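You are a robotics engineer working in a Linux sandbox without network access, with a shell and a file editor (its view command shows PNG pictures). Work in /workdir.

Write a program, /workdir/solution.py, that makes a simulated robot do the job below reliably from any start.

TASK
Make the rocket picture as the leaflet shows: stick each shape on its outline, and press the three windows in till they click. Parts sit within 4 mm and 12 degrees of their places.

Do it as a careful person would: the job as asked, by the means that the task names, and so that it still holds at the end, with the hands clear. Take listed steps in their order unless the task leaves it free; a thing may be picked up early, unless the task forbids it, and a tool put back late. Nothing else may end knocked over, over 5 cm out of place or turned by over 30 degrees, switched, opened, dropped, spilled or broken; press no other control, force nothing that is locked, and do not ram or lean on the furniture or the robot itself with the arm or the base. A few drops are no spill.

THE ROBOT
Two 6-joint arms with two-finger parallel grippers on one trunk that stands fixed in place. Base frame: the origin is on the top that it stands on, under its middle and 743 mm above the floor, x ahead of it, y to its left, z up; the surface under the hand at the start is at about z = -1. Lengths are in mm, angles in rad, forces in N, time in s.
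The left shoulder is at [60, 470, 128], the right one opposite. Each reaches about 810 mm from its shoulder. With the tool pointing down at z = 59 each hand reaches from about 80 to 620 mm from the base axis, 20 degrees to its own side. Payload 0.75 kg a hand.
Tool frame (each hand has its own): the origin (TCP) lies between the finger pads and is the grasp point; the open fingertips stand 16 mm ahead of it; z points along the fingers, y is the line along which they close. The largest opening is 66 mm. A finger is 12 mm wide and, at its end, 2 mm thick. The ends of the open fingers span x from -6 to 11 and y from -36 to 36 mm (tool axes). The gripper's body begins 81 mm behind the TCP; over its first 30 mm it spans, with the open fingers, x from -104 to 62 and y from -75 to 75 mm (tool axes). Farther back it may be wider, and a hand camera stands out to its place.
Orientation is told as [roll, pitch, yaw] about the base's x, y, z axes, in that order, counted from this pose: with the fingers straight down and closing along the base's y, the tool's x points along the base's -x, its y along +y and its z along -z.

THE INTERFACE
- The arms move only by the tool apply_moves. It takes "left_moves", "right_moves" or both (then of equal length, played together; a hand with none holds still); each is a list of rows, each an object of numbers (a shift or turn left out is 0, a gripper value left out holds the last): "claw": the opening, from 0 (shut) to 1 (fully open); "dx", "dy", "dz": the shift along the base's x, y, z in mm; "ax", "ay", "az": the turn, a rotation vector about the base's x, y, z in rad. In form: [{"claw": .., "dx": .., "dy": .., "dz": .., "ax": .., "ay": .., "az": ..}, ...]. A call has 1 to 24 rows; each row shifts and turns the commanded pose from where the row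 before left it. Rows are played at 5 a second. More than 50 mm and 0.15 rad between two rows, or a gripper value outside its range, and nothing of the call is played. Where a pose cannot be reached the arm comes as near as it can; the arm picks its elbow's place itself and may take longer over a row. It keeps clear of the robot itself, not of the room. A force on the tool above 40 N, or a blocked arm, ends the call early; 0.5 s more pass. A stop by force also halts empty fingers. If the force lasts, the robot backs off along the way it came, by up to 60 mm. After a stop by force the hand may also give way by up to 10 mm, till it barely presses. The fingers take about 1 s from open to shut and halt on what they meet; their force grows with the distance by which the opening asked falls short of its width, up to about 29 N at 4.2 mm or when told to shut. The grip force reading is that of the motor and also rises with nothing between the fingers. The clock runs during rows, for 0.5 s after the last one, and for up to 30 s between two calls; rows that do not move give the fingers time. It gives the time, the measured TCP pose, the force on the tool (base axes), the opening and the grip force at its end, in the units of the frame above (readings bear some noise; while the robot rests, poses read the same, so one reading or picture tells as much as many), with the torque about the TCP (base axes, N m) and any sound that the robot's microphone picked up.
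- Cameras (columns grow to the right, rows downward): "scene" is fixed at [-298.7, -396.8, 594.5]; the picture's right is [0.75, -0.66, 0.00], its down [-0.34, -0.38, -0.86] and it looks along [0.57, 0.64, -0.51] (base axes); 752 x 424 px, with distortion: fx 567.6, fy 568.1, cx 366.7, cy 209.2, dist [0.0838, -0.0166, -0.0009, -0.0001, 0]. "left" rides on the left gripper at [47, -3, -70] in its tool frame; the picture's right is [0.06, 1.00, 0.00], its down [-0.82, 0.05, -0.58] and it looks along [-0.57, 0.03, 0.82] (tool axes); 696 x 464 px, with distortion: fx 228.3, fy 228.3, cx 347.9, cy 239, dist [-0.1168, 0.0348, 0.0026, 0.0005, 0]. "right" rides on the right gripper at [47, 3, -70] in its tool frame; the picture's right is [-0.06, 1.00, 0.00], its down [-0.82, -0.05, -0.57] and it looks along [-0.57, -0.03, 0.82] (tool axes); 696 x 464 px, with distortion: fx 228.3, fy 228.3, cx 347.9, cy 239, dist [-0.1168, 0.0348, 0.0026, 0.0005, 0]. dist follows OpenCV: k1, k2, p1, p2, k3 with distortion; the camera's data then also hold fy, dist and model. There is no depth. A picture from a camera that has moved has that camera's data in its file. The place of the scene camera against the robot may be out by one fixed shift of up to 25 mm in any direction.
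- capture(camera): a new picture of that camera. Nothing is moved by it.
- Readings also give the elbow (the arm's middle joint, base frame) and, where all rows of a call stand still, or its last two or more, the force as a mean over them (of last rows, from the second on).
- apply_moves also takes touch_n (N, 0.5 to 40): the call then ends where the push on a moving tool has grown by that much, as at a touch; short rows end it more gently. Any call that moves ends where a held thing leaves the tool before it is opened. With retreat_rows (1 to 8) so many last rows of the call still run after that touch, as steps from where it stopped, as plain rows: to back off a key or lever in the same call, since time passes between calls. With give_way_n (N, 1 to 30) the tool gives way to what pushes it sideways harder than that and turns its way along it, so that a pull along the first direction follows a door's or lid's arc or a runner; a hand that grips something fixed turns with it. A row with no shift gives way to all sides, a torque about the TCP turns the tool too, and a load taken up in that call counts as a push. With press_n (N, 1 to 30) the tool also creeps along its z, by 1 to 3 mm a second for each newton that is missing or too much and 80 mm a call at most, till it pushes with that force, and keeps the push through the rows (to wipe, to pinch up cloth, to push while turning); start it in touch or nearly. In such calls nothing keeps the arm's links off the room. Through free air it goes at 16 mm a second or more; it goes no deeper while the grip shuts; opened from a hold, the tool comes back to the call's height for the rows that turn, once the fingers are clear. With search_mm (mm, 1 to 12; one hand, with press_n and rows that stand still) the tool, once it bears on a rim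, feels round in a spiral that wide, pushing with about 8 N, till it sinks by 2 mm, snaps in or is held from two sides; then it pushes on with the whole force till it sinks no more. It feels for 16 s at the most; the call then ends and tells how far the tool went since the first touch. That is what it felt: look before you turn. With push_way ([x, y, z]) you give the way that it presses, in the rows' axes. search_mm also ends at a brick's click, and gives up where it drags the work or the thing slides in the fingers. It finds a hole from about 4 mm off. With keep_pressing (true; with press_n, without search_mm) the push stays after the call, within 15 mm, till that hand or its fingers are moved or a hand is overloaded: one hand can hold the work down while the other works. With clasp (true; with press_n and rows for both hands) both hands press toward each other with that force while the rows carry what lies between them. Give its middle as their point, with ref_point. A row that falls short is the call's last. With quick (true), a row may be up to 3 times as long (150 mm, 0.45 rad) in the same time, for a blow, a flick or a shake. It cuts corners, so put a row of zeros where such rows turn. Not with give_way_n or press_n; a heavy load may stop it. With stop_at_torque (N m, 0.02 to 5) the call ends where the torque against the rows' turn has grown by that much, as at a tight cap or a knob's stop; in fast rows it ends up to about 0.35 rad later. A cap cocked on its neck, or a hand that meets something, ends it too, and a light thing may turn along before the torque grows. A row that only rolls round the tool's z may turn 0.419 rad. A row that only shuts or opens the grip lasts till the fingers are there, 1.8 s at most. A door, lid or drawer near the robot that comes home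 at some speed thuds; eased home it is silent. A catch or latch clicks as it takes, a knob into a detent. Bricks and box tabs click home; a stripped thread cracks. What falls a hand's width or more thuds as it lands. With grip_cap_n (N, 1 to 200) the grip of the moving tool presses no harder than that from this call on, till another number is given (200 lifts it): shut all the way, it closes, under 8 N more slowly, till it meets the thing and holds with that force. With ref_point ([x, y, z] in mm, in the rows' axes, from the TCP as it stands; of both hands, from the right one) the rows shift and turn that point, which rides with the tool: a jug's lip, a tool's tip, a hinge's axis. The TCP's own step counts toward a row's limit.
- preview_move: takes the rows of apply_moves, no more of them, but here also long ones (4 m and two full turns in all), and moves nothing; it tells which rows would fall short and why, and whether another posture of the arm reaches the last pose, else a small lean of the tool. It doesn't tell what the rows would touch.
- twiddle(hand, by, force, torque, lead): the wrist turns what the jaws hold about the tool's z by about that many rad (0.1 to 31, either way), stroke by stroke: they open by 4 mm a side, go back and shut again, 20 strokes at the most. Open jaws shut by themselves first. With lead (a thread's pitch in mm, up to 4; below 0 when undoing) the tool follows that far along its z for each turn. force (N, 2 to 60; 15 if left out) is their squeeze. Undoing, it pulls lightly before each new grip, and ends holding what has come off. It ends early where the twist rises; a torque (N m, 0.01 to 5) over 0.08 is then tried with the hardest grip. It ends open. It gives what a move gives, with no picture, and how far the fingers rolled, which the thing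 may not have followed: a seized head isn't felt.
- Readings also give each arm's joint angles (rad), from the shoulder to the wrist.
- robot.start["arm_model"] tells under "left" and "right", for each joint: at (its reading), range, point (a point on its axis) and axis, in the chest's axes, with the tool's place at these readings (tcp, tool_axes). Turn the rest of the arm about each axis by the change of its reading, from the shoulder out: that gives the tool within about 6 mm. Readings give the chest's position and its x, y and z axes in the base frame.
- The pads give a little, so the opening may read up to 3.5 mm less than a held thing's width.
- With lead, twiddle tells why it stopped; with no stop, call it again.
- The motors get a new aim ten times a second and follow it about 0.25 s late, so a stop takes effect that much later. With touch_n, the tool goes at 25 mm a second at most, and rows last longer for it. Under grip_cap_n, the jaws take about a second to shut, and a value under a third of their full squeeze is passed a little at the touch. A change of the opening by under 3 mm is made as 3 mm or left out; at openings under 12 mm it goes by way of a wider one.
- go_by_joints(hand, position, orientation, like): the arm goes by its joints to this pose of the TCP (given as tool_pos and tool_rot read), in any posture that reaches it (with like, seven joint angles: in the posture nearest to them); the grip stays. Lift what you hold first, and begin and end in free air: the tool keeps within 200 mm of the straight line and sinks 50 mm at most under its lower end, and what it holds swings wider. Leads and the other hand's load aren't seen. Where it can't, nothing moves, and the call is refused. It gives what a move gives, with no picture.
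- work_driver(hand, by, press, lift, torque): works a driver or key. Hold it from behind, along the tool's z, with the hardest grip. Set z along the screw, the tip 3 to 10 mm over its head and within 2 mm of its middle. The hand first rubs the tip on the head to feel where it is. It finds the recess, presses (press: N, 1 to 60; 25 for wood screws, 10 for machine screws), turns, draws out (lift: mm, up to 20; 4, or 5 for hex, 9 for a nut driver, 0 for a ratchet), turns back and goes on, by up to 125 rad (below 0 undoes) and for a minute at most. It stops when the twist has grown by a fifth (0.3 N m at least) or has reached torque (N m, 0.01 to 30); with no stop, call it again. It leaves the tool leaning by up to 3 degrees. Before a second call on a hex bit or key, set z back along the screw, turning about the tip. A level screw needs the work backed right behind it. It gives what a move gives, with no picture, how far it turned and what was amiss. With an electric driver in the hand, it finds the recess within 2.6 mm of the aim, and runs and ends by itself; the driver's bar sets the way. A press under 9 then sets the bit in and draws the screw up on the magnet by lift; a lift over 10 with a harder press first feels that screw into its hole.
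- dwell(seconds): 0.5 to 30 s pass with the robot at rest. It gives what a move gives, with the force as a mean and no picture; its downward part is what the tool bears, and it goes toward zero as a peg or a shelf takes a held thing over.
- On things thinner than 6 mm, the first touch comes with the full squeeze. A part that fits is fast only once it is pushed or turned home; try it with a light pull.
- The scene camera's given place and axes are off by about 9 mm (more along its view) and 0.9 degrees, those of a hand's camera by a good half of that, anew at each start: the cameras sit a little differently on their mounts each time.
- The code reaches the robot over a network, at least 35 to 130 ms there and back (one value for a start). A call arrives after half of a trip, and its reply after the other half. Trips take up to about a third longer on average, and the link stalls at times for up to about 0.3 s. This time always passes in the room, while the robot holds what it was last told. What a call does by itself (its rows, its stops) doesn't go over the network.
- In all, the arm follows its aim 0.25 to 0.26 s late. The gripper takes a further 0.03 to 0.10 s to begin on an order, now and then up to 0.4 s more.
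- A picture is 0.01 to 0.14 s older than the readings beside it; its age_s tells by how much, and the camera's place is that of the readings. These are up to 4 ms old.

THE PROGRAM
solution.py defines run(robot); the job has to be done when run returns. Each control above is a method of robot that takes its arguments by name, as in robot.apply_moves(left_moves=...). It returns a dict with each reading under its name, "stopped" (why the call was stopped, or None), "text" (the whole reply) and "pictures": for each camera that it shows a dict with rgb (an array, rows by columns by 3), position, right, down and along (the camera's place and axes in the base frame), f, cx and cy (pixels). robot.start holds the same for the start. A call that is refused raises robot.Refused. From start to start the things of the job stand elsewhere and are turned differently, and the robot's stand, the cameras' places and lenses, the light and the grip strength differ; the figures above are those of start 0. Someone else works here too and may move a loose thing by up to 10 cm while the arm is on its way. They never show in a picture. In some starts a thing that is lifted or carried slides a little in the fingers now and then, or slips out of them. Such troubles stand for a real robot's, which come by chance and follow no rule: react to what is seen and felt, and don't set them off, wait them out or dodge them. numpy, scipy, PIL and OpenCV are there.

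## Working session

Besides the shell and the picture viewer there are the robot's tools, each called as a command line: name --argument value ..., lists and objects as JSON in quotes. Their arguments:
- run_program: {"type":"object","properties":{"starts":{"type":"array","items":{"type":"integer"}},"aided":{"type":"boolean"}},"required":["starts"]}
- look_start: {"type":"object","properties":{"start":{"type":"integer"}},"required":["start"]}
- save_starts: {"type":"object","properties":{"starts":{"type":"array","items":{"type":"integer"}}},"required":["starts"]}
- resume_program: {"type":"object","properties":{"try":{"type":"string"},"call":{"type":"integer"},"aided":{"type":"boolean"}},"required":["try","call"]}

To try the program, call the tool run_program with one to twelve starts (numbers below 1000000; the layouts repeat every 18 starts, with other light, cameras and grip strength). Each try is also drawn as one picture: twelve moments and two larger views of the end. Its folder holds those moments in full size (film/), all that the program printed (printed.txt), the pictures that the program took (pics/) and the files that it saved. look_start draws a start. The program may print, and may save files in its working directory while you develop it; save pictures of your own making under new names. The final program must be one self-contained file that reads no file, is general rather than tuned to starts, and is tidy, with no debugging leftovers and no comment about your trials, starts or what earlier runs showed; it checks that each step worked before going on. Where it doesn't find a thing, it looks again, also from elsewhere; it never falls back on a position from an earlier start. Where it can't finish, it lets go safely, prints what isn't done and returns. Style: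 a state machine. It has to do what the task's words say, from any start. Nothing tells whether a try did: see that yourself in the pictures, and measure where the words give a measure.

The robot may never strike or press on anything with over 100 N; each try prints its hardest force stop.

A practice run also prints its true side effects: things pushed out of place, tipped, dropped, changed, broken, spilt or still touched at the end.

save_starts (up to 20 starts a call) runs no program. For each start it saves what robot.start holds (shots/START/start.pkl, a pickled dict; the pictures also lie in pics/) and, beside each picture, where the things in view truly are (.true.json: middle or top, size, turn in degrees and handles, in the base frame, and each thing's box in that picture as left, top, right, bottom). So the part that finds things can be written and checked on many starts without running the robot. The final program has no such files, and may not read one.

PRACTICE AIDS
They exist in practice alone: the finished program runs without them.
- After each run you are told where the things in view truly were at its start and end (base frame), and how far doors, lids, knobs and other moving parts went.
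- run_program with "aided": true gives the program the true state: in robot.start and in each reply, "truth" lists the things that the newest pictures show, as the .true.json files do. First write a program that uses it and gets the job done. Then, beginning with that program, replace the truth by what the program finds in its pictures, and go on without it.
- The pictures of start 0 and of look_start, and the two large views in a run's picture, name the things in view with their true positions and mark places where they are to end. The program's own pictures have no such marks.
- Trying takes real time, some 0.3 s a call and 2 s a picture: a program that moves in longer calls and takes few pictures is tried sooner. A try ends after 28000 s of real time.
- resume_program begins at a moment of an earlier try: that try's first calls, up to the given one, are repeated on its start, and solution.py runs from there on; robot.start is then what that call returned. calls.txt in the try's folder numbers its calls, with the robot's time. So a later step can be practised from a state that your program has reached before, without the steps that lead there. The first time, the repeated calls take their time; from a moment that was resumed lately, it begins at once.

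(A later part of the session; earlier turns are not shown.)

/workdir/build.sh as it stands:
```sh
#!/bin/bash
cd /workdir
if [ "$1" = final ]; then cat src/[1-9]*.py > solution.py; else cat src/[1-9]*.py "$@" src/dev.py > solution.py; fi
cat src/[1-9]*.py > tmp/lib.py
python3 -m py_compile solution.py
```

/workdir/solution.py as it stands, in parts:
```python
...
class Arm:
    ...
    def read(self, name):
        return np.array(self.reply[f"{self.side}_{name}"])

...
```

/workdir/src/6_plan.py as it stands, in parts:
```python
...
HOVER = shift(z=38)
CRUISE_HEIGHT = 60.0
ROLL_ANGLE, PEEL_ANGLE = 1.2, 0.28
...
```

```bash
cd /workdir && cat src/3_vision.py
```

```text
# ------------------------------------------------------------------------------------------------ vision

BRIGHTER = np.full(3, 0.58)
MAT_HUES, WOOD_HUES = (222, 250), (27, 42)

# A finger's blade and root as half-spaces (a, b, c, d) with a x + b y + c z <= d, in tool axes with y counted
# outward from the inner face of the fingertip, and the edges that outline the blade in the hand's camera.
FINGER_SOLIDS = [np.array([[0, 0, 1, 16.4], [1, 0, 0.21, 12.0], [-1, 0, 0.362, 7.8], [0, -1, -0.101, -1.3],
                           [0, 1, 0.42, 9.8]]),
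                 np.array([[0, 0, 1, -26], [1, 0, 0.21, 12.5], [-1, 0, 0, 40], [0, -1, 0, -5], [0, 1, 0, 42]])]
FINGER_EDGES = np.array([[[14.0, 14.0, -12], [8.6, 3.2, 14]], [[6.0, 0, 16], [0.5, 0, 16]],
                         [[-2.3, 0.2, 14], [-22.5, 5.9, -42]]])


def camera_pose(data):
    left, _, right = np.linalg.svd(np.array([data["right"], data["down"], data["along"]]).T)
    pose = shift(*data["position"])
    pose[:3, :3] = left @ right
    return pose


def sample(image, pixels, mode=cv2.INTER_LINEAR):
    return cv2.remap(image, pixels.astype(np.float32), None, mode, borderMode=cv2.BORDER_REPLICATE)


class Picture:
    """A picture of a hand's camera, with the state of the arm when it was taken."""

    def __init__(self, data, arm):
        self.data, self.arm = data, arm
        self.raw = cv2.GaussianBlur(np.asarray(data["rgb"], np.float32), (0, 0), 0.7)
        self.read_joints = arm.inverse(camera_pose(data) @ inv(arm.drawn_mount))
        self.opening = float(arm.read("opening"))
        self.refresh()

    def refresh(self):
        """Takes over the arm's present calibration."""
        self.rgb = self.raw * self.arm.gains
        self.tool = self.arm.forward(self.read_joints + self.arm.zero)
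        self.camera = self.tool @ self.arm.mount

    def project(self, points):
        local = (points - self.camera[:3, 3]) @ self.camera[:3, :3]
        depth = np.maximum(local[..., 2], 1e-3)
        x, y = np.clip(local[..., 0] / depth, -3, 3), np.clip(local[..., 1] / depth, -3, 3)
        k1, k2, p1, p2, k3 = self.data.get("dist", np.zeros(5))
        square = x * x + y * y
        radial = 1 + square * (k1 + square * (k2 + square * k3))
        across = x * radial + 2 * p1 * x * y + p2 * (square + 2 * x * x)
        down = y * radial + 2 * p2 * x * y + p1 * (square + 2 * y * y)
        return np.stack([self.data["f"] * across + self.data["cx"],
                         self.data.get("fy", self.data["f"]) * down + self.data["cy"]], -1)

    def frames(self, pixels):
        return ((pixels > 3) & (pixels < np.array(self.raw.shape[1::-1]) - 4)).all(-1)

    def shows(self, points):
        """Which points lie in the picture and not behind a finger."""
        shown = self.frames(self.project(points))
        rays = carry(inv(self.tool), points[shown]) - self.arm.mount[:3, 3]
        free = np.ones(len(rays), bool)
        for mirror in ([1, 1, 1], [1, -1, 1]):
            eye = self.arm.mount[:3, 3] * mirror - [0, self.opening / 2, 0]
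            for solid in FINGER_SOLIDS:
                rate = solid[:, :3] @ (rays * mirror).T + 1e-9
                entry = (solid[:, 3] - solid[:, :3] @ eye)[:, None] / rate
                free &= np.where(rate < 0, entry, 0).max(0) >= np.where(rate > 0, entry, 1).min(0)
        shown[shown] = free
        return shown

    def from_above(self, grid):
        """The picture as it lies on the grid's plane, and where it shows that plane."""
        return sample(self.rgb, self.project(grid.points)), self.shows(grid.points)

    def without(self, parts):
        """The picture with these parts, each a kind and a pose, blacked out."""
        rest = copy(self)
        rest.rgb = self.rgb.copy()
        for kind, pose in parts:
            for z in np.linspace(0, kind.height, 5):
                corners = self.project(carry(pose, lifted(kind.outline, z)))
                if self.frames(corners).any():
                    cv2.fillPoly(rest.rgb, [corners.round().astype(np.int32)], 0)
                    cv2.polylines(rest.rgb, [corners.round().astype(np.int32)], True, 0, 2)
        return rest


class Grid:
    """A level raster: its columns run along x and its rows along y."""

    def __init__(self, low, high, z, cell):
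        self.low, self.cell = np.array(low, float), cell
        x, y = np.meshgrid(np.arange(low[0], high[0], cell), np.arange(low[1], high[1], cell))
        self.points = np.stack([x, y, np.full(x.shape, float(z))], -1)

    def place(self, cells):
        return self.low + np.array(cells) * self.cell


def grid_round(place, half, z, cell):
    return Grid(np.array(place[:2]) - half, np.array(place[:2]) + half + cell / 2, z, cell)


def table_grid(z, cell):
    return Grid((-100, -520), (640, 720), z, cell)


def coloured(rgb, hues, saturation=0.33, value=45):
    hsv = cv2.cvtColor(rgb, cv2.COLOR_RGB2HSV)
    return ((hsv[..., 0] - hues[0]) % 360 < hues[1] - hues[0]) & (hsv[..., 1] > saturation) & (hsv[..., 2] > value)


def marks(points, directions, tint=(0, 0, 0), line=False):
    """Rows of features to look for: point, direction, tint, and whether it is a thin line or an edge.

    An edge has more of the tint on its left as the camera sees it; without a tint any change of colour counts.
    """
    return np.column_stack([points, directions, np.tile([*tint, line], (len(points), 1))])


def moved_marks(pose, rows):
    return np.column_stack([carry(pose, rows[:, :3]), rows[:, 3:6] @ pose[:3, :3].T, rows[:, 6:]])


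def behind_prism(kind, pose, eye, points, margin):
    """Which points a part at this pose hides from the eye."""
    eye, points = carry(inv(pose), eye), carry(inv(pose), points)
    hidden = np.zeros(len(points), bool)
    for z in np.linspace(0, kind.height, 4):
        entry = points + (eye - points) * ((z - points[:, 2:]) / (eye[2] - points[:, 2:]))
        near = (points[:, 2] < z + 0.5) & (norm(entry[:, :2], axis=1) < kind.radius + margin)
        hidden[near] |= polygon_distance(kind.outline, entry[near]) < margin
    return hidden


def part_marks(picture, kind, pose, shaded=False):
    """The edges of a part that face the camera, in the part's frame. In the hand's shade, only its silhouette."""
    eye = carry(inv(pose), picture.camera[:3, 3])
    flat, ways = along_polygon(kind.outline, 2, {BODY: 5, WINDOW: 0}.get(kind, 1.5))
    facing = ((eye[:2] - flat) * ways[:, ::-1] * [1, -1]).sum(1) > 0
    open_foot = facing & ~behind_prism(kind, np.eye(4), eye, lifted(flat), -0.2)
    flat = flat + kind.bevel * ways[:, ::-1] * [-1, 1]
    top, bottom, directions = lifted(flat, kind.height - kind.bevel), lifted(flat, kind.bevel), lifted(ways)
    if kind is FLAME_ON_SIDE:
        bottom[:, 2] = np.interp(flat[:, 1], FLAME.outline[2:4, 1], (kind.height / 2, 0))
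        top[:, 2] -= bottom[:, 2]
    pixels = picture.project(carry(pose, top))
    along = picture.project(carry(pose, top + directions)) - pixels
    wall = picture.project(carry(pose, bottom)) - pixels
    wide = abs(along[:, 0] * wall[:, 1] - along[:, 1] * wall[:, 0]) > 3 * norm(along, axis=1)
    brink, hue = facing & wide & (not shaded), kind.tint * (kind.hues is not None)
    return np.vstack([marks(top[~facing], directions[~facing], hue if shaded else kind.tint),
                      marks(top[brink], directions[brink], BRIGHTER),
                      marks(bottom[open_foot], directions[open_foot], hue)])


def print_marks():
    rows = []
    for kind, place in OUTLINES:
        flat, ways = along_polygon(kind.outline, 2.5, 5 if kind is BODY else 2)
        rows.append(moved_marks(place, marks(lifted(flat), lifted(ways), BRIGHTER, line=True)))
    rows = np.vstack(rows)
    seam = (abs(rows[:, 1] - 69) < 2) & (abs(rows[:, 0]) < 28)
    return rows[~seam]


PRINT_MARKS = print_marks()


def board_marks(picture, pose):
    """The board's print, and its rim, which is darker in blue than the mat or the table."""
    eye = carry(inv(pose), picture.camera[:3, 3])
    flat, ways = along_polygon(BOARD, 5, 8)
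    facing = ((eye[:2] - flat) * ways[:, ::-1] * [1, -1]).sum(1) > 0
    rim = marks(np.column_stack([flat, -BOARD_THICKNESS * facing]), lifted(ways), (0, 0, -1))
    return np.vstack([PRINT_MARKS, rim])


@dataclass
class Fit:
    """Where a thing was found, how many of its features in view lie there, and their share."""
    pose: np.ndarray
    count: int = 0
    share: float = 0.0
    misfit: float = np.inf
    information: np.ndarray = None

    def merit(self):
        return self.share - self.misfit


def find_marks(picture, rows, reach):
    """Looks for features across their direction. Gives which were found, where, and the normals."""
    pixels = picture.project(rows[:, :3])
    along = picture.project(rows[:, :3] + 0.2 * rows[:, 3:6]) - pixels
    normals = along[:, ::-1] * [-1, 1] / (norm(along, axis=1, keepdims=True) + 1e-9)
    offsets = np.arange(-reach - 3, reach + 3.1, 0.5)
    spots = pixels[:, None] + offsets[:, None] * normals[:, None]
    side = normals[:, None, ::-1] * [-1, 1]
    profile = (sample(picture.rgb, spots + side, cv2.INTER_CUBIC) + sample(picture.rgb, spots - side, cv2.INTER_CUBIC)) / 2
    tint, line = rows[:, None, 6:9], rows[:, 9:] > 0
    fall = profile[:, 3:-7] - profile[:, 7:-3]
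    level = (profile * tint).sum(2)
    ridge = level[:, 5:-5] - (level[:, :-10] + level[:, 10:]) / 2
    strength = np.where(line, ridge, np.where(tint.any(2), (fall * tint).sum(2), norm(fall, axis=2)))
    before, peak, after = strength[:, :-2], strength[:, 1:-1], strength[:, 2:]
    offsets = offsets[6:-6]
    lopsided = line & (abs(level[:, :-10] - level[:, 10:]) > 1.5 * ridge)[:, 1:-1]
    merit = np.where((peak >= before) & (peak > after) & (peak > np.where(line, 9, 5)) & ~lopsided,
                     np.sqrt(abs(peak)) * np.exp(-(offsets / reach) ** 2), 0)
    best = np.arange(len(rows)), merit.argmax(1)
    bend = np.maximum(2 * peak[best] - before[best] - after[best], 1e-6)
    distance = offsets[best[1]] + 0.25 * (after[best] - before[best]) / bend
    return merit[best] > 0, pixels + normals * distance[:, None], normals


def fit_pose(picture, marks_at, guess, spread, reaches=(6, 4, 3, 2), pivot=np.eye(4), others=(), masked=True, swell=1e-3):
    """Moves a pose until its features lie on those of the picture.

    spread is how far the guess may be off (shift and turn, in the axes of the pivot, which rides on the thing),
    swell by how many pixels blur may have widened the outline; others are the kinds and poses of parts that may hide it.
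    """
    prior = np.diag(1 / np.square([*spread, swell]))
    probes = np.array([0.01, 0.01, 0.01, 1e-4, 1e-4, 1e-4, 0.01])
    change, back = np.zeros(7), inv(pivot)

    def pose_at(vector):
        return guess @ pivot @ pose_of(vector[:6]) @ back

    for reach in reaches:
        local = marks_at(pose_at(change))
        rows = moved_marks(pose_at(change), local)
        shown = picture.shows(rows[:, :3]) if masked else picture.frames(picture.project(rows[:, :3]))
        for kind, pose in others:
            shown &= ~behind_prism(kind, pose, picture.camera[:3, 3], rows[:, :3], 2.5)
        if shown.sum() < 8:
            return Fit(guess)
        found, spots, normals = find_marks(picture, rows[shown], reach)
        if found.sum() < 8:
            return Fit(guess)
        points, spots, normals = local[shown][found, :3], spots[found], normals[found]
        gaps = np.array([((spots - picture.project(carry(pose_at(vector), points))) * normals).sum(1) - vector[6]
                         for vector in (change, *(change + np.diag(probes)))])
        slopes, gap = (gaps[0] - gaps[1:]).T / probes, gaps[0]
        for scale in reach * np.array([0.6, 0.4, 0.3, 0.25, 0.25]):
            weights = 1 / (1 + (gap / scale) ** 2) ** 2 / (0.6 * reach) ** 2
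            information = slopes.T @ (slopes * weights[:, None])
            step = np.linalg.solve(information + prior, slopes.T @ (weights * gaps[0]) - prior @ change)
            gap = gaps[0] - slopes @ step
        change = change + step
    close = int((abs(gap) < 1).sum())
    return Fit(pose_at(change), close, close / shown.sum(), np.mean(np.minimum(gap ** 2, 0.5)), information[:6, :6])


def fit_mount(pictures):
    """The camera's pose in the tool's frame, from the outline of the open fingers in several pictures."""
    picture = Picture(pictures[0].data, pictures[0].arm)
    brightest = np.max([each.rgb.max(2) for each in pictures], 0)
    picture.rgb = np.dstack([brightest] * 3)
    rows = []
    for side in (1, -1):
        for start, end in (FINGER_EDGES + [0, picture.opening / 2, 0]) * [1, side, 1]:
            count = round(norm(end - start) / 3) + 6
            way = (end - start) / norm(end - start) * side
            rows.append(marks(np.linspace(start, end, count), np.tile(way, (count, 1)), -BRIGHTER))
    rows = np.vstack(rows)
    shifts = np.mgrid[-21:22:1.5, -18:19:1.5, -21:22:1.5].reshape(3, -1).T
    pixels = picture.project(carry(picture.tool, rows[:, :3] + shifts[:, None]))
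    along = picture.project(carry(picture.tool, rows[:, :3] + rows[:, 3:6] + shifts[:, None])) - pixels
    outward = 5 * along[..., ::-1] * [-1, 1] / norm(along, axis=2, keepdims=True).clip(1e-9)
    level = np.log(cv2.GaussianBlur(brightest, (0, 0), 2) + 10)
    contrast = (sample(level, pixels + outward) - sample(level, pixels - outward)).clip(-0.8, 0.8).mean(1)
    fit = fit_pose(picture, lambda pose: rows, picture.tool @ shift(*shifts[contrast.argmax()]),
                   [5, 5, 5, 0.008, 0.008, 0.008], (10, 6, 4, 2, 2), picture.arm.mount, masked=False)
    return inv(fit.pose) @ picture.camera, fit.share


def grey_gains(pictures):
    """Gains for red, green and blue that make the table grey."""
    grid = Grid((20, -330), (430, 480), 0, 5)
    colours = np.vstack([rgb[shown] for rgb, shown in (picture.from_above(grid) for picture in pictures)])
    pale = colours[(colours.min(1) > 0.78 * colours.max(1)) & (colours.max(1) < 250) & (colours.min(1) > 110)]
    table = np.median(pale, 0) if len(pale) > 100 else np.ones(3, np.float32)
    return np.clip(table.mean() / table, 0.92, 1.09)


def search_board(picture, z):
    """Finds the board anywhere in a picture by its print, even where the camera's pose is some degrees off."""
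    grey = picture.rgb.mean(2)
    ground = cv2.morphologyEx(grey, cv2.MORPH_OPEN, np.ones((7, 7)))
    lines = np.clip((grey - ground - 6) / 15, 0, 1) * (cv2.dilate(ground, np.ones((7, 7))) < 125)
    grid = table_grid(z, 1.5)
    plan = sample(lines.astype(np.float32), picture.project(grid.points)) * picture.shows(grid.points)
    plan = cv2.GaussianBlur(plan, (0, 0), 2)[::2, ::2]
    half, matches = 45, []
    for angle in np.radians(np.arange(0, 360, 4)):
        cells = np.round(carry(turn(z=angle), PRINT_MARKS[:, :3])[:, :2] / 3).astype(int) + half
        pattern = np.zeros((2 * half + 1, 2 * half + 1), np.float32)
        np.add.at(pattern, (cells[:, 1], cells[:, 0]), 1)
        pattern = cv2.GaussianBlur(pattern, (0, 0), 1) - cv2.GaussianBlur(pattern, (0, 0), 4)
        _, score, _, cell = cv2.minMaxLoc(cv2.filter2D(plan, -1, pattern, borderType=cv2.BORDER_CONSTANT))
        matches.append((score, angle, *grid.place(2 * np.array(cell))))
    fits = [fit_pose(picture, lambda pose: PRINT_MARKS, shift(x, y, z) @ turn(z=angle),
                     [30, 30, 25, 0.08, 0.08, 0.1], (10, 8, 6, 4, 3, 2, 2))
            for _, angle, x, y in sorted(matches, reverse=True)[:4]]
    return max(fits, key=lambda fit: fit.count)


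def calibrate(arms, sightings):
    """Sets the joints' zeros so that all sightings agree on one level board. Gives its pose and the misfits.

    A sighting is a picture, the board's pose in that camera, and the information on that pose.
    """
    floor = np.diag(np.square([0.8, 0.8, 1.0, 0.003, 0.003, 0.002]))
    whiteners = [np.linalg.cholesky(inv(floor + inv(information) / 2)).T for _, _, information in sightings]
    zero_spread = np.tile(np.radians([1, 1, 1, 2.5, 2.5, 2.5]), len(arms))

    def board_of(values):
        return shift(*values[:3]) @ turn(z=values[3])

    def misfits(values):
        zeros = dict(zip(arms, values[4:].reshape(-1, 6)))
        return np.array([whitener @ vector_of(
            inv(picture.arm.forward(picture.read_joints + zeros[picture.arm]) @ picture.arm.mount @ seen)
            @ board_of(values)) for (picture, seen, _), whitener in zip(sightings, whiteners)])

    last = sightings[-1][0].camera @ sightings[-1][1]
    values = np.concatenate([last[:3, 3], [heading(last)], *[arm.zero for arm in arms]])
    for loss in ("linear", "cauchy"):
        values = least_squares(lambda v: np.r_[misfits(v).ravel(), v[4:] / zero_spread, v[2] / 5], values,
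                               x_scale="jac", loss=loss, f_scale=3, max_nfev=30).x
    for arm, zero in zip(arms, values[4:].reshape(-1, 6)):
        arm.zero = zero
    return board_of(values), norm(misfits(values), axis=1)


def silhouette(kind, angle, eye, grid):
    """The cells of the grid that a part in its middle covers, its walls included. The grid lies on its top."""
    top = carry(turn(z=angle), lifted(kind.outline))[:, :2] + grid.points[..., :2].mean((0, 1))
    to_foot = (eye[:2] - top) * kind.height / (eye[2] - grid.points[0, 0, 2] + kind.height)
    mask = np.zeros(grid.points.shape[:2], np.uint8)
    for share in np.linspace(0, 1, 5):
        corners = (top + share * to_foot - grid.low) / grid.cell
        cv2.fillPoly(mask, [np.round(16 * corners).astype(np.int32)], 1, shift=4)
    return mask


def colour_masks(kind, rgb):
    """Where a small picture has the colour of this kind, and where it has it more vividly than a printed outline."""
    if kind is SLAB:
        return [(rgb.max(2) < 115) & ~coloured(rgb, MAT_HUES, 0.2)] * 2
    chroma = np.ptp(rgb, axis=2) * coloured(rgb, kind.hues, 0.28)
    return chroma > 0, chroma > 0.4 * cv2.blur(chroma, (5, 5)).max()


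def match_shape(picture, kind, place, z, reach):
    """The pose near a place at which the part's silhouette best covers its colour, and how well (1 at most)."""
    cell, matches = kind.radius / 20, []
    window, wide = (grid_round(place, cells * cell, z + kind.height, cell) for cells in (40, 40 + round(reach / cell)))
    rgb, shown = picture.from_above(wide)
    votes = np.dstack([np.where(mask, 1, -1) * shown for mask in colour_masks(kind, rgb)]).astype(np.float32)
    for angle in np.arange(0, 2 * np.pi / kind.symmetry, min(0.14, 8 / kind.radius)):
        inside = silhouette(kind, angle, picture.camera[:3, 3], window)
        border = cv2.dilate(inside, np.ones((9, 9))) - inside
        pattern = np.dstack([inside / inside.sum(), -(border / border.sum())]).astype(np.float32) / 2
        _, score, _, corner = cv2.minMaxLoc(cv2.matchTemplate(votes, pattern, cv2.TM_CCORR))
        matches.append((score, angle, *wide.place(np.array(corner) + 40)))
    score, angle, x, y = max(matches)
    return shift(x, y, z) @ turn(z=angle), score


def shape_guesses(picture, kind, grid, plan, z):
    """Rough poses for the patches of the part's colour that have its size and shape, or hold it and a neighbour."""
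    rgb, shown = plan
    _, _, stats, middles = cv2.connectedComponentsWithStats((coloured(rgb, kind.hues) & shown).astype(np.uint8))
    sizes = stats[1:, cv2.CC_STAT_AREA] * grid.cell ** 2 / kind.area
    matches = [match_shape(picture, kind, grid.place(middle), z, kind.radius * max(0.6, size / 2))
               for middle, size in zip(middles[1:], sizes) if 0.5 < size < 4]
    return [(pose, score) for pose, score in matches if score > 0.55]


def disc_guesses(grid, plan, z):
    """Rough poses for the grey patches that are brighter, pinker or bluer than the ground all round a window's rim."""
    rgb, shown = plan
    levels = np.log(cv2.GaussianBlur(rgb, (0, 0), 1) + 5)
    levels = levels @ np.array([[10, 22, -3], [0, -44, 0], [0, 22, 3]], np.float32)
    cells = np.stack(np.meshgrid(np.arange(rgb.shape[1]), np.arange(rgb.shape[0])), -1).astype(np.float32)
    score, top = 0, [levels[..., 0]] * 4
    for way in ring([1 / grid.cell], 16).astype(np.float32):
        inner, outer = sample(levels, cells + 9 * way), sample(levels, cells + 14.5 * way)
        top.append(inner[..., 0].copy())
        inner[..., 0] = np.minimum(inner[..., 0], levels[..., 0])
        score += np.clip((inner - outer).max(2), -1, 1) / 16
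    score = (score - 0.2 * np.std(top, 0)) * (shown & (rgb.min(2) > np.maximum(0.82 * rgb.max(2), 70)))
    peaks = (score > 0.72) & (score == cv2.dilate(score, np.ones((11, 11))))
    return [(shift(*grid.points[row, column, :2], z), score[row, column]) for row, column in np.argwhere(peaks)]


def fit_part(picture, kind, guess, spread, reaches=(6, 4, 3, 2), others=(), shaded=False, swell=1e-3):
    spread = np.array(spread) * [1, 1, 1, 1, 1, 1e-3 if kind is WINDOW else 1]
    return fit_pose(picture, lambda pose: part_marks(picture, kind, pose, shaded), guess, spread, reaches,
                    others=others, swell=swell)


def fit_tilted(picture, kind, fit, others=()):
    """Tries whether a part that fits badly lies aslant."""
    middle, tilts = shift(z=kind.height / 2), ring([0.2, 0.6], 12) if kind is WINDOW else ring([0.18], 4)
    tilted = [fit_part(picture, kind, fit.pose @ middle @ turn(*tilt) @ inv(middle), [3, 3, 3, 0.1, 0.1, 0.1],
                       (4, 3, 2, 2), others) for tilt in tilts]
    return max([fit] + tilted, key=lambda each: each.share + 0.2 * (each is fit))


def fit_guess(picture, kind, guess):
    """Fits a part from a rough pose, in which a flame may point the wrong way."""
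    reach = max(2, round(800 / norm(guess[:3, 3] - picture.camera[:3, 3])))

    def attempt(shaded):
        return max((fit_part(picture, kind, guess @ turn(z=angle), [5, 5, 2, 0.02, 0.02, 0.2],
                             (reach, max(2, reach // 2), 2, 2), shaded=shaded)
                    for angle in ((0, np.pi) if kind.symmetry == 1 else (0,))), key=Fit.merit)

    fit = attempt(False)
    if fit.share < 0.78:
        fit = fit_tilted(picture, kind, fit)
    return max(fit, attempt(True), key=Fit.merit) if fit.share < 0.7 or slant(fit.pose) > 0.05 or kind is WINDOW else fit


def shows_glue(picture, kind, pose):
    """Whether a small shape lies on its back, so that it has a pale dot of glue in its middle."""
    spots = carry(pose, lifted(np.vstack([[0, 0], 0.7 * kind.outline]), kind.height))
    spots = spots[np.r_[True, norm(kind.outline, axis=1) > 15] & picture.shows(spots) & picture.shows(spots[:1])]
    if kind in (BODY, WINDOW) or len(spots) < 3:
        return False
    _, saturation, value = cv2.cvtColor(sample(picture.rgb, picture.project(spots)[None]), cv2.COLOR_RGB2HSV)[0].T
    return saturation[0] < 0.45 * np.median(saturation[1:]) and value[0] > 0.6 * np.median(value[1:])


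def flame_lie(picture, guess, flat):
    """Tells which way up a flame lies, from its fit as a flat one. Gives its kind and its fit as that."""
    on_side = fit_guess(picture, FLAME_ON_SIDE, guess) if flat.share < 0.85 else flat
    if on_side.merit() > flat.merit() + 0.15:
        return FLAME_ON_SIDE, on_side
    return (FLAME_ON_BACK if shows_glue(picture, FLAME, flat.pose) else FLAME), flat


def find_parts(picture, grid, z, kinds, known):
    """The parts that lie at about this height on the grid, besides the known ones, each as its kind, pose and score.

    Parts of one colour run together in a picture, so those that are known or found are blacked out.
    """
    eye, found = picture.camera[:3, 3], []
    pixels = picture.project(grid.points)
    shown = picture.shows(grid.points) & (norm(grid.points[..., :2] - eye[:2], axis=2) < 1.5 * (eye[2] - z))
    for kind in sorted(kinds, key=lambda each: -each.area) + [FLAME] * (FLAME in kinds):
        rest = picture.without([each[:2] for each in known + found if kind.looks_like(each[0])])
        plan = sample(rest.rgb, pixels), shown
        for guess, score in disc_guesses(grid, plan, z) if kind is WINDOW else shape_guesses(rest, kind, grid, plan, z):
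            lie, fit = kind, fit_guess(picture, kind, guess)
            if kind is FLAME:
                lie, fit = flame_lie(picture, guess, fit)
            new = all(apart(fit.pose, each[1]) > 8 for each in known + found if each[0].upright is kind)
            if new and fit.share > 0.6:
                found.append((lie, fit.pose, score * fit.share))
    return found
```

```bash
cd /workdir && cat src/4_arm.py src/5_scene.py src/dev.py tmp/e27.py
```

```text
# -------------------------------------------------------------------------------------------------- arms

DOWN = np.diag([-1.0, 1.0, -1.0, 1.0])
FULL_OPENING = 66.0
TOOL_IN_WRIST = np.array([[0.0, 0, 1], [0, 1, 0], [-1, 0, 0]])
ROW_KEYS = ("dx", "dy", "dz", "ax", "ay", "az")
ROWS_PER_CALL = 24
FINGERTIPS = shift(3.3, 0, 16)
JOINT_RANGES = np.array([[-3.05, -3.19, 0.0, -3.05, 0.2, -3.05], [3.05, -0.155, 2.91, 3.05, 2.199, 3.05]])
JOINT_STIFFNESS = np.array([240, 240, 270, 70, 70, 30]) * 1000.0
FINE_JOINTS = [1, 3, 4, 5]


class Blocked(Exception):
    """A move ended early or fell short."""


def fingertips(tool):
    return (tool @ FINGERTIPS)[:3, 3]


class Arm:
    """One arm: its kinematics, its calibration, and moves that allow for sag and friction."""

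    def __init__(self, robot, side):
        self.robot, self.side = robot, side
        self.sign = 1 if side == "left" else -1
        model = robot.start["arm_model"][side]
        points = np.array(model["point"])
        self.shoulder = points[1] + [0, 0, robot.start["chest position"][2]]
        self.upper, self.fore = norm(points[3] - points[1]), norm(points[5] - points[3])
        self.hand = norm(model["tcp"] - points[5])
        self.reply = robot.start
        self.aim = self.reading()
        self.drawn_mount = inv(self.reading()) @ camera_pose(robot.start["pictures"][side])
        self.mount = self.drawn_mount
        self.zero, self.load = np.zeros(6), np.zeros(6)
        self.sounds, self.picture = [], None
        self.gains = np.ones(3, np.float32)
        self.home = shift(330, 430 * self.sign, 170) @ DOWN

    def chain(self, joints):
        """The tool's pose, a point on each joint's axis, and the axes."""
        frame, point, points, axes = np.eye(3), self.shoulder, [], []
        for angle, axis, length in zip(joints, (2, 1, 1, 0, 1, 0), (0, self.upper, self.fore, 0, 0, self.hand)):
            points.append(point)
            axes.append(frame[:, axis])
            frame = frame @ cv2.Rodrigues(np.eye(3)[axis] * angle)[0]
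            point = point + length * frame[:, 0]
        pose = shift(*point)
        pose[:3, :3] = frame @ TOOL_IN_WRIST
        return pose, np.array(points), np.array(axes)

    def forward(self, joints):
        return self.chain(joints)[0]

    def jacobian(self, joints):
        """How the fingertips shift and turn with each joint."""
        pose, points, axes = self.chain(joints)
        return np.vstack([np.cross(axes, fingertips(pose) - points).T, axes.T])

    def inverse(self, pose):
        """Joint angles with the elbow up; for a pose out of reach the arm is stretched toward it."""
        wrist = pose[:3, 3] - self.hand * pose[:3, 2] - self.shoulder
        cosine = np.clip((wrist @ wrist - self.upper ** 2 - self.fore ** 2) / (2 * self.upper * self.fore), -1, 1)
        waist, elbow = np.arctan2(wrist[1], wrist[0]), np.arccos(cosine)
        shoulder = (-np.arctan2(wrist[2], norm(wrist[:2]))
                    - np.arctan2(self.fore * np.sin(elbow), self.upper + self.fore * cosine))
        rest = (turn(z=waist) @ turn(y=shoulder + elbow))[:3, :3].T @ pose[:3, :3] @ TOOL_IN_WRIST.T
        return np.array([waist, shoulder, elbow, np.arctan2(rest[1, 0], -rest[2, 0]),
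                         np.arccos(np.clip(rest[0, 0], -1, 1)), np.arctan2(rest[0, 1], rest[0, 2])])

    def read(self, name):
        return np.array(self.reply[f"{self.side}_{name}"])

    def reading(self):
        pose = shift(*self.read("tool_pos"))
        pose[:3, :3] = Rotation.from_euler("xyz", self.read("tool_rot")).as_matrix()
        return pose @ DOWN

    def joints(self):
        return self.inverse(self.reading()) + self.zero

    def pose(self):
        return self.forward(self.joints())

    def lag(self, joints, way):
        """How far the motors' aim has to lead joints that move this way (-1 to 1 each)."""
        reach = self.upper * np.cos(joints[1]) + self.fore * np.cos(joints[1] + joints[2]) - 200
        sag = np.array([0, -5.5 - 0.058 * reach, -8.5, 0, -1, 0])
        friction = np.array([5.3, 6.5 + 0.025 * reach, 5.5, 1.5, 2.5, 4])
        return (sag + friction * way) / 1000

    def aim_for(self, joints, way):
        return self.forward(joints - self.zero + self.lag(joints, way))

    def play(self, aims, opening=None, **options):
        """Commands these poses, one a row, or in more rows where the step is too long for one."""
        rows = []
        for start, end in zip([self.aim] + aims, aims):
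            step = step_between(start, end)
            count = int(max(norm(step[:3]) / 48, norm(step[3:]) / 0.145)) + 1
            rows += [dict(zip(ROW_KEYS, map(float, step / count))) for _ in range(count)]
        if opening is not None:
            rows[0]["claw"] = float(np.clip(opening / FULL_OPENING, 0, 1))
        for first in range(0, len(rows), ROWS_PER_CALL):
            self.reply = self.robot.apply_moves(**{f"{self.side}_moves": rows[first:first + ROWS_PER_CALL]}, **options)
            self.sounds.append(str(self.reply.get("heard", "")))
            if self.reply["stopped"] or "out of reach" in self.reply["text"]:
                self.aim = self.reading()
                raise Blocked(self.reply["stopped"] or "out of reach")
        self.aim = aims[-1]

    def follow(self, goals, speed=35.0, opening=None):
        """Goes through the joint angles at up to that many mm a row, and eases into the last."""
        aims, start = [], self.joints()
        for goal in goals:
            change = goal - start
            rates = [self.jacobian(start + change * share) @ change for share in (0, 0.5, 1)]
            count = int(max(max(norm(rate[:3]) / speed, norm(rate[3:]) / 0.12) for rate in rates)) + 1
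            shares = list(np.arange(1, count + 1) / count)
            if goal is goals[-1]:
                shares[-1:] = 1 - 0.4 / count, 1 - 0.12 / count, 1, 1
            aims += [self.aim_for(start + change * share, np.tanh(change / 0.003)) for share in shares]
            start = goal
        self.load = np.zeros(6)
        self.play(aims + [self.aim_for(start, 0)], opening)

    def descend(self, goal, tolerance, opening=None):
        """Comes straight down to a pose, and again with a corrected aim while the fingertips are farther off."""
        aim = goal
        for attempt in range(5):
            self.follow([self.inverse(shift(z=11) @ aim), self.inverse(aim)], 5, opening)
            error = fingertips(goal) - fingertips(self.pose())
            dbg("  descend", error)
            if norm(error) < tolerance + 0.5 * attempt:
                return
            if error[2] < -4 and self.read("wrist_force")[2] > 10:
                break
            aim = shift(*np.clip(0.5 * error, -1.5, 1.5)) @ aim
        raise Blocked("the hand is held up")

    def rise(self, height):
        self.follow([self.inverse(shift(z=height * share) @ self.pose()) for share in (0.05, 0.15, 0.3, 0.6, 1)], 20)

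    def line_up(self, goal, tolerance):
        """Sets the wrist so that lowering the shoulder alone brings the fingertips to the goal.

        The joints stick in small moves, so each correction is made from a little way back.
        """
        trim = np.zeros(6)
        for attempt in range(7):
            joints, change = self.joints(), np.zeros(6)
            error = np.r_[fingertips(goal) - fingertips(self.pose()), step_between(self.pose(), goal)[5]]
            change[FINE_JOINTS] = np.linalg.solve(self.jacobian(joints)[np.ix_([0, 1, 2, 5], FINE_JOINTS)], error)
            change[1] = 0
            dbg("  line", (self.jacobian(joints) @ change)[:2])
            if norm((self.jacobian(joints) @ change)[:2]) < tolerance + 0.04 * attempt:
                return
            trim += 0.4 * change * (attempt > 0)
            way = np.tanh(change / 0.001)
            self.play([self.aim_for(joints + change + trim - 0.01 * way * back, way * lead)
                       for back, lead in ((1, -1), (1, -1), (0.6, 1), (0.3, 1), (0.1, 1), (0, 1), (0, 1), (0, 0))])

    def lower(self, distance, force):
        """Lowers the shoulder, and bears straight down on what the tool meets. Tells how far it sank."""
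        joints, height = self.joints(), fingertips(self.pose())[2]
        levers = -self.jacobian(joints)[2]
        start = self.inverse(self.aim)
        end = start - self.load
        end[1] = (joints - self.zero + self.lag(joints, np.sign(force)))[1] + distance / levers[1]
        self.load = force * levers / JOINT_STIFFNESS
        self.play([self.forward(start + (end + self.load - start) * share) for share in (0.3, 0.5, 0.7, 0.85, 1, 1, 1)])
        dbg("  lower", round(distance, 1), force, self.read("mean force"), fingertips(self.pose()) - fingertips(self.forward(joints)))
        return height - fingertips(self.pose())[2]

    def touch_down(self, goal):
        """Lowers the tool until it rests lightly on something at about the goal's height."""
        self.lower(fingertips(self.pose())[2] - fingertips(goal)[2], 2)
        for _ in range(4):
            if self.lower(0, 4) < 0.8:
                break

    def bearing(self):
        """The force with which the tool presses down, after a move that ended at rest."""
        return self.read("mean force")[2]

    def set_fingers(self, opening, **options):
        self.play([self.aim] * 6, opening, **options)

    def holds(self, width):
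        return abs(self.read("opening") - width + 1) < 5 and self.read("finger_force") > 4

    def anchor(self):
        """Commands the pose that is read, so that the commanded pose is known. Needs free air."""
        pose = self.reading()
        try:
            self.reply = self.robot.go_by_joints(hand=self.side, position=self.read("tool_pos").tolist(),
                                                 orientation=self.read("tool_rot").tolist())
        except self.robot.Refused:
            dbg("  anchor refused")
            return
        self.aim = pose


# ------------------------------------------------------------------------------------------------- scene

LEAFLET_GAP, LEAFLET_LEAN, LEAFLET_HEIGHT = 10.0, 0.46, 275.0
TRAY_HEIGHT, TILE_HEIGHT, TILE_INSET = 12.0, 52.0, 8.0
ASLANT = 0.3  # A part that seems to lean less than this is taken as level.


@dataclass(eq=False)
class Part:
    kind: Kind
    pose: np.ndarray
    score: float = 0.0


class Scene:
    """What is on the table: the board, the parts, and the things to keep clear of."""

    def __init__(self, board, pictures, arms):
        self.board = board
        self.floor = board[2, 3] - BOARD_THICKNESS - MAT_THICKNESS / 2
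        self.loose, self.stuck, self.windows = [], [], []
        grid = table_grid(self.floor, 3)
        plans = [picture.from_above(grid) for picture in pictures]
        off_board = (abs(carry(inv(board), grid.points)[..., :2]) > BOARD.max(0)).any(2)

        def patches(hues, width):
            votes = sum(np.where(coloured(rgb, hues, 0.2), 1, -1) * shown for rgb, shown in plans) * off_board
            mask = cv2.morphologyEx((votes > 0).astype(np.uint8), cv2.MORPH_CLOSE, np.ones((5, 5)))
            cv2.fillPoly(mask, cv2.findContours(mask, cv2.RETR_EXTERNAL, cv2.CHAIN_APPROX_SIMPLE)[0], 1)
            mask = cv2.morphologyEx(mask, cv2.MORPH_OPEN, np.ones((width, width)))
            return [grid.place(cv2.convexHull(contour)[:, 0])
                    for contour in cv2.findContours(mask, cv2.RETR_EXTERNAL, cv2.CHAIN_APPROX_SIMPLE)[0]]

        mat = np.vstack(patches(MAT_HUES, 7) or [carry(board, lifted(BOARD))[:, :2]])
        self.mat = cv2.boxPoints(cv2.minAreaRect(mat.astype(np.float32))).astype(float)
        sides = np.roll(self.mat, 1, 0) - self.mat
        self.ahead = max(sides / norm(sides, axis=1, keepdims=True), key=lambda way: way[0])
        self.blocks = [(ring([54], 16), 0, 68), (ring([37], 16), 0, 105)]
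        for arm in arms:
            self.blocks += [(ring([88], 16) + arm.shoulder[:2], 0, 180),
                            (ring([101], 16) + arm.shoulder[:2] + [8, 0], 0, 94),
                            (rectangle(400, 220) + arm.shoulder[:2] - [95, 0], 0, 14)]
        for tray in patches(WOOD_HUES, 23):
            self.blocks += [(tray, 0, TRAY_HEIGHT), (tray, TILE_INSET, TILE_HEIGHT)]

    def clearance(self, points):
        """How far each point is from the robot's mast and feet, the tray, and the leaflets behind the mat."""
        height = points[:, 2] - self.floor
        before = (self.mat @ self.ahead).max() + LEAFLET_GAP - points[:, :2] @ self.ahead
        gaps = [np.maximum(before * np.cos(LEAFLET_LEAN) + height * np.sin(LEAFLET_LEAN), height - LEAFLET_HEIGHT),
                np.hypot(points[:, 0] + 0.3 * (height - 70), points[:, 1]) - 27]
        gaps += [np.maximum(polygon_distance(polygon, points) + inset, height - top)
                 for polygon, inset, top in self.blocks]
        return np.min(gaps, 0)

    def fitted(self):
        """The kind and pose of each part of the picture so far: the shapes on the board, the windows in the body."""
        shapes = [(part.kind, self.board @ part.pose) for part in self.stuck]
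        return shapes + [(WINDOW, pose @ place) for kind, pose in shapes if kind is BODY for place in self.windows]

    def parts(self, without=None):
        """The kind and pose of each part, fitted or loose."""
        return self.fitted() + [(part.kind, part.pose) for part in self.loose if part is not without]

    def room(self, points, without):
        """The least level gap between these points and the board or the parts that reach up to them."""
        gap = 50.0
        for kind, pose in self.parts(without) + [(SLAB, self.board @ shift(z=-BOARD_THICKNESS))]:
            local = carry(inv(pose), points)
            near = (local[:, 2] < kind.height + 0.5) & (norm(local[:, :2], axis=1) < kind.radius + gap)
            if near.any():
                gap = min(gap, polygon_distance(kind.outline, local[near]).min())
        return gap

    def sightings(self, picture, grid, z, kinds):
        """The loose parts that a picture shows at about this height."""
        return [Part(kind, pose, score) for kind, pose, score in find_parts(picture, grid, z, kinds, self.fitted())
                if self.clearance(pose[None, :3, 3] + [0, 0, 20])[0] > 2]

    def update(self, picture, place):
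        """Takes over the poses of the loose parts that a picture shows round a place. Gives those parts."""
        grid = grid_round(place[:2, 3], 150, place[2, 3] + WINDOW.height, 1.5)
        seen = self.sightings(picture, grid, place[2, 3], {part.kind.upright for part in self.loose})
        pairs = [(part, new) for part in self.loose for new in seen if part.kind.upright is new.kind.upright
                 and apart(part.pose, new.pose) < (200 if new.score > 0.62 else 20)]
        matched = []
        for part, new in sorted(pairs, key=lambda pair: apart(pair[0].pose, pair[1].pose)):
            if part not in matched and all(apart(new.pose, other.pose) > 12 for other in matched):
                dbg("  seen", part.kind.name + {FLAME_ON_BACK: " BACK", FLAME_ON_SIDE: " SIDE"}.get(new.kind, ""), vector_of(inv(part.pose) @ new.pose) * [1, 1, 1, 57, 57, 57], round(new.score, 2))
                part.kind, top = new.kind, shift(z=new.kind.height)
                part.pose = new.pose if slant(new.pose) > ASLANT else levelled(new.pose @ top) @ inv(top)
                matched.append(part)
        return matched

    def take_stock(self, pictures, wanted):
        """Finds the loose parts anew: of each kind as many as are wanted, those on which most pictures agree."""
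        grid = table_grid(self.floor + WINDOW.height, 2)
        seen = [part for picture in pictures for part in self.sightings(picture, grid, self.floor, set(wanted))]
        merged = []
        for part in sorted(seen, key=lambda each: -each.score):
            same = next((other for other in merged if apart(other.pose, part.pose) < 20), None)
            if same is None:
                merged.append(Part(part.kind, part.pose, part.score ** 4))
            elif same.kind.upright is part.kind.upright:
                same.score += part.score ** 4
        merged.sort(key=lambda part: -part.score)
        self.loose = [part for kind in KINDS
                      for part in [each for each in merged if each.kind.upright is kind][:wanted.count(kind)]]
        for part in self.loose:
            part.pose = shift(*part.pose[:2, 3], self.ground(part.pose, part)) @ turn(z=heading(part.pose))

    def ground(self, pose, part):
        """The height of what a part rests on at this place: a stuck part, the body, the board, the mat or the table."""
        place = pose[None, :3, 3]
        for kind, other in self.fitted() + [each for each in self.parts(part) if each[0] is BODY]:
            if polygon_distance(kind.outline, carry(inv(other), place))[0] < min(part.kind.inner_radius - 5, 7):
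                return other[2, 3] + kind.height
        if polygon_distance(BOARD, carry(inv(self.board), place))[0] < 0:
            return self.board[2, 3]
        return self.floor - MAT_THICKNESS / 2 * np.clip(polygon_distance(self.mat, place)[0] / 10 - 1, -1, 1)

    def on_board(self, part):
        return self.ground(part.pose, part) > self.board[2, 3] - 1

    def lying_on(self, kind, pose):
        """The loose parts that lie where a part of this kind is to go."""
        spots = carry(pose, lifted(np.vstack([along_polygon(kind.outline * size, 4)[0] for size in (0.3, 0.65, 1)])))
        return [part for part in self.loose if self.on_board(part)
                and polygon_distance(part.kind.outline, carry(inv(part.pose), spots)).min() < 3]

    def neighbours(self, part):
        """The loose parts that lie so near to this one that they may be in the fingers' way."""
        rim = carry(part.pose, lifted(along_polygon(part.kind.outline, 4)[0]))
        return [other for other in self.loose if other is not part
                and polygon_distance(other.kind.outline, carry(inv(other.pose), rim)).min() < 12]

    def free_spots(self, part):
        """Level places with room for a part and the fingers round it."""
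        spots = []
        for x in range(120, 461, 20):
            for y in range(-300, 301, 20):
                point = np.array([[x, y, self.floor]])
                gap = min(self.room(point, part), self.clearance(point)[0],
                          abs(polygon_distance(self.mat, point)[0]) + 20)
                if gap > min(part.kind.radius, 32) + 12:
                    spots.append(shift(x, y, self.ground(shift(x, y), part)))
        return spots




# ---- dev wrapper
import pickle as _pk, threading as _th, os as _os, time as _tm, traceback as _tb
np.set_printoptions(precision=2, suppress=True, linewidth=200)
class _Rec:
    def __init__(s, robot):
        s._r = robot; s.start = robot.start; s.Refused = robot.Refused; s.n = 0
        s.log = [dict(n=0, call='start', kw={}, r=s._strip(robot.start))]
    def _strip(s, r):
        r = dict(r)
        r['pictures'] = {c: {k: v for k, v in p.items() if k != 'rgb'} for c, p in r.get('pictures', {}).items()}
        return r
    def __getattr__(s, name):
        def f(**kw):
            r = getattr(s._r, name)(**kw); s.n += 1
            s.log.append(dict(n=s.n, call=name, kw=kw, r=s._strip(r)))
            ex = {k: v for k, v in r.items() if not k.startswith(('left_', 'right_', 'chest', 'left joints', 'right joints')) and k not in ('time', 'text', 'pictures', 'truth') and v}
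            if ex: dbg('  >>', ex)
            for c, p in r.get('pictures', {}).items():
                p['n'] = s.n; s.log[-1]['png'] = cv2.imencode('.png', p['rgb'])[1]
            return r
        return f
_run = run
_f = None
def dbg(*a):
    print(f'[{REC.n}]', *a, file=_f, flush=True)
def dbg_cal(job):
    _pk.dump(dict({a.side: (a.mount, a.zero, a.gains) for a in job.arms}, board=job.scene.board), open('cal.pkl', 'wb'))
    dbg([(p.kind.name, p.pose[:2, 3].round().tolist(), round(float(p.score), 1)) for p in job.scene.loose])
def _judge(T):
    b = [t for t in T if 'board' in t[0]][0]; B = shift(*b[1:4]) @ turn(z=np.radians(b[4])); o = []; ok = 0
    for t in T:
        r = inv(B) @ shift(*t[1:4]) @ turn(z=np.radians(t[4])); c = t[0][0]; r = r @ shift(y={'s': -1.81, 'n': -7.75}.get(c, 0))
        G = {'r': [BODY_PLACE], 'n': [shift(y=85.5)], 'f': [p for _, p in OUTLINES[:4]], 's': [shift(*p) for p in STARS.values()], 'w': [shift(y=8 + y) for y in SOCKETS]}.get(c)
        if not G: continue
        g = min(G, key=lambda g: apart(g, r)); e = apart(g, r); a = np.degrees(abs(wrapped(heading(r) - heading(g), 2 * np.pi / {'r': 2, 'n': 3, 's': 5, 'w': 1e6}.get(c, 1))))
        good = e < 4 and a < 12 and (13 <= r[2, 3] <= 15.1 if c == 'w' else 6 <= r[2, 3] <= 8); ok += good
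        o.append(f"{c}{e:.1f}/{(r[2, 3] if c == 'w' else a):.0f}{'' if good else '!!'}")
    return f'JUDGE {ok}/13 ' + ' '.join(o)
def run(robot):
    global REC, _f
    import _thread
    for sec, fn in ((LIMIT, _thread.interrupt_main), (LIMIT + 60, lambda: _os._exit(1))):
        t = _th.Timer(sec, fn); t.daemon = True; t.start()
    REC = _Rec(robot); _f = open('dbg.txt', 'w'); t0 = _tm.time()
    try: _run(REC)
    except BaseException: print(_tb.format_exc()[-900:])
    finally:
        if 'truth' in robot.start:
            T = robot.capture(camera='scene')['truth']; _pk.dump(T, open('end.pkl', 'wb')); print(_judge([(t['name'], *t['centre'], t['yaw']) for t in T]))
        dbg('real', round(_tm.time() - t0), 'cpu', round(_tm.process_time())); _pk.dump(REC.log, open('log.pkl', 'wb'))
LIMIT = globals().get('LIMIT', 2400)

_rng = np.random.default_rng(5)
_travel = Job.travel
def _t(self, arm, goal, opening=None):
    # forced drops: open the fingers part way along the carry
    if self.held is not None and self.step.tries == 1 and _rng.random() < 0.6:
        way = self.planner.route(arm, goal, carry(self.held, lifted(self.part.kind.outline)))
        arm.follow(way[:1 + int(_rng.random() ** 0.6 * len(way))], 45); arm.set_fingers(66); arm.set_fingers(0)
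        raise Blocked("forced drop")
    return _travel(self, arm, goal, opening)
Job.travel = _t
_init = Job.__init__
def _i(self, robot):
    global _rng
    _init(self, robot); _rng = np.random.default_rng(int(abs(robot.start['left_tool_pos'][0]) * 10))
Job.__init__ = _i
MOST_MISHAPS = 40
LIMIT = 3600
```

```bash
cd /workdir && cat tmp/q51.py; timeout 500 python tmp/q51.py 2>&1 | tail -80
```

```text
import glob,pickle,re,sys,numpy as np
for d in sorted(glob.glob('/workdir/runs/0[123]*')):
    try: txt=open(d+'/dbg.txt').read()
    except: continue
    if 'left the tool' not in txt and 'forced drop' not in txt: continue
    try: log=pickle.load(open(d+'/log.pkl','rb'))
    except Exception as e: print(d,'nolog');continue
    L=txt.split('\n');o=[]
    for i,l in enumerate(L):
        if '!! stopped' in l and ('left the tool' in l or 'forced drop' in l):
            n=int(re.match(r'\[(\d+)',l).group(1));kind=L[i+1].split()[-1]
            e=[x for x in log if x['n']==n][0];s='left' if 'left_moves' in e['kw'] or e['kw'].get('hand')=='left' else 'right';p=np.array(e['r'][s+'_tool_pos'])
            T=[t for x in log if n<x['n']<n+12 and x['call']=='capture' for t in x['r'].get('truth',[]) if kind[:4] in t['name']]
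            t=min(T,key=lambda t:np.linalg.norm(t['centre'][:2]-p[:2])) if T else None
            o.append(f"{'N' if 'left the' in l else 'f'}:{kind}@{p[2]:.0f}"+(f" d{np.linalg.norm(t['centre'][:2]-p[:2]):.0f} t{t['tilt']}" if t else ''))
    print(d.split('/')[-1],o)
015_start18 ['N:window@37 d3 t0']
019_start28 ['N:star@55 d37 t0']
023_start33 ['N:star@59 d168 t3']
023_start35 ['N:star@22']
027_start26 []
028_start35 ['N:body@55 d4 t0']
029_start42 ['N:nose@51 d27 t14']
030_start45 ['N:flame@24 d13 t0', 'N:nose@51 d23 t3']
030_start47 ['N:body@51 d7 t0', 'N:nose@64 d16 t0']
032_start1001 ['f:flame@76 d12 t0', 'f:flame@79 d25 t0']
032_start1007 ['f:flame@78 d22 t180', 'f:flame@77 d2 t0', 'f:flame@78 d8 t0', 'f:window@80 d9 t0', 'f:nose@77 d8 t0', 'f:star@48 d24 t0', 'f:star@80 d19 t0', 'f:star@86 d34 t0']
032_start1008 ['f:flame@61 d18 t180', 'f:flame@81 d10 t2', 'f:window@82 d5 t0', 'f:window@86 d73 t0', 'f:nose@48 d29 t0', 'f:star@78 d16 t0', 'f:star@58 d16 t0', 'f:star@113 d19 t0']
032_start46 ['f:flame@80 d4 t0', 'f:flame@82 d3 t0', 'f:flame@81 d10 t7', 'f:body@79 d6 t5']
033_start0 ['f:flame@84 d15 t0', 'f:flame@71 d16 t0', 'f:flame@81 d73 t90']
033_start1 ['f:flame@82 d5 t180', 'f:flame@65 d33 t180']
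033_start2 ['f:flame@72 d59 t0', 'f:flame@62 d23 t0', 'f:flame@71 d15 t180']
033_start3 ['f:flame@71 d18 t0', 'f:flame@70 d19 t90', 'f:flame@80 d24 t0']
034_start1001 ['f:flame@77 d13 t0', 'f:flame@62 d19 t0', 'f:flame@79 d59 t72', 'f:body@79 d9 t0', 'f:window@80 d1 t0', 'f:nose@80 d28 t7', 'f:star@88 d24 t0', 'f:star@73 d13 t0']
034_start1003 ['f:flame@84 d7 t0', 'f:flame@91 d16 t90', 'f:body@64 d6 t0', 'f:window@77 d7 t40']
034_start1012 ['f:flame@41 d10 t0', 'f:flame@62 d23 t0', 'f:flame@80 d25 t97', 'f:flame@87 d29 t90']
034_start1014 ['f:flame@49 d8 t0', 'f:body@49 d6 t0']
034_start1016 ['f:flame@85 d5 t0', 'f:flame@60 d31 t0', 'f:body@58 d5 t0', 'f:window@66 d9 t0']
034_start46 ['f:flame@80 d3 t0', 'f:flame@80 d8 t0', 'f:flame@86 d8 t7', 'f:window@82 d4 t32']
037_start1003 ['f:flame@85 d10 t0', 'f:flame@91 d36 t90', 'f:body@64 d3 t0', 'f:window@78 d2 t35', 'f:window@83 d5 t0', 'f:star@48 d14 t0']
037_start1012 ['f:flame@39 d8 t0', 'f:flame@62 d23 t0', 'f:flame@76 d5 t0', 'f:flame@78 d8 t180', 'f:body@77 d9 t0', 'f:window@81 d11 t0', 'f:window@76 d35 t180']
037_start1014 ['f:flame@50 d12 t0', 'f:window@58 d5 t0', 'f:window@90 d15 t0', 'f:nose@67 d10 t0', 'f:star@73 d38 t180']
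037_start1016 ['f:flame@84 d4 t0', 'f:flame@60 d31 t0', 'f:body@59 d7 t0', 'f:window@68 d54 t180']
037_start46 ['f:flame@80 d3 t0', 'f:flame@79 d1 t0', 'f:flame@62 d4 t0', 'f:window@82 d7 t0', 'f:window@87 d11 t0', 'f:star@43 d21 t0', 'f:star@58 d18 t0']
```

```bash
cd /workdir && sed -i 's/^CRUISE_HEIGHT = 60.0/CRUISE_HEIGHT = 46.0/' src/6_plan.py && rm -rf src_v22 && cp -r src src_v22 && ./build.sh && python -c "import ast;ast.parse(open('solution.py').read())" && df -h . | tail -1 && du -sh runs
```

```text
/dev/vda        252G  9.5G   72G  12% /
7.7G	runs
```

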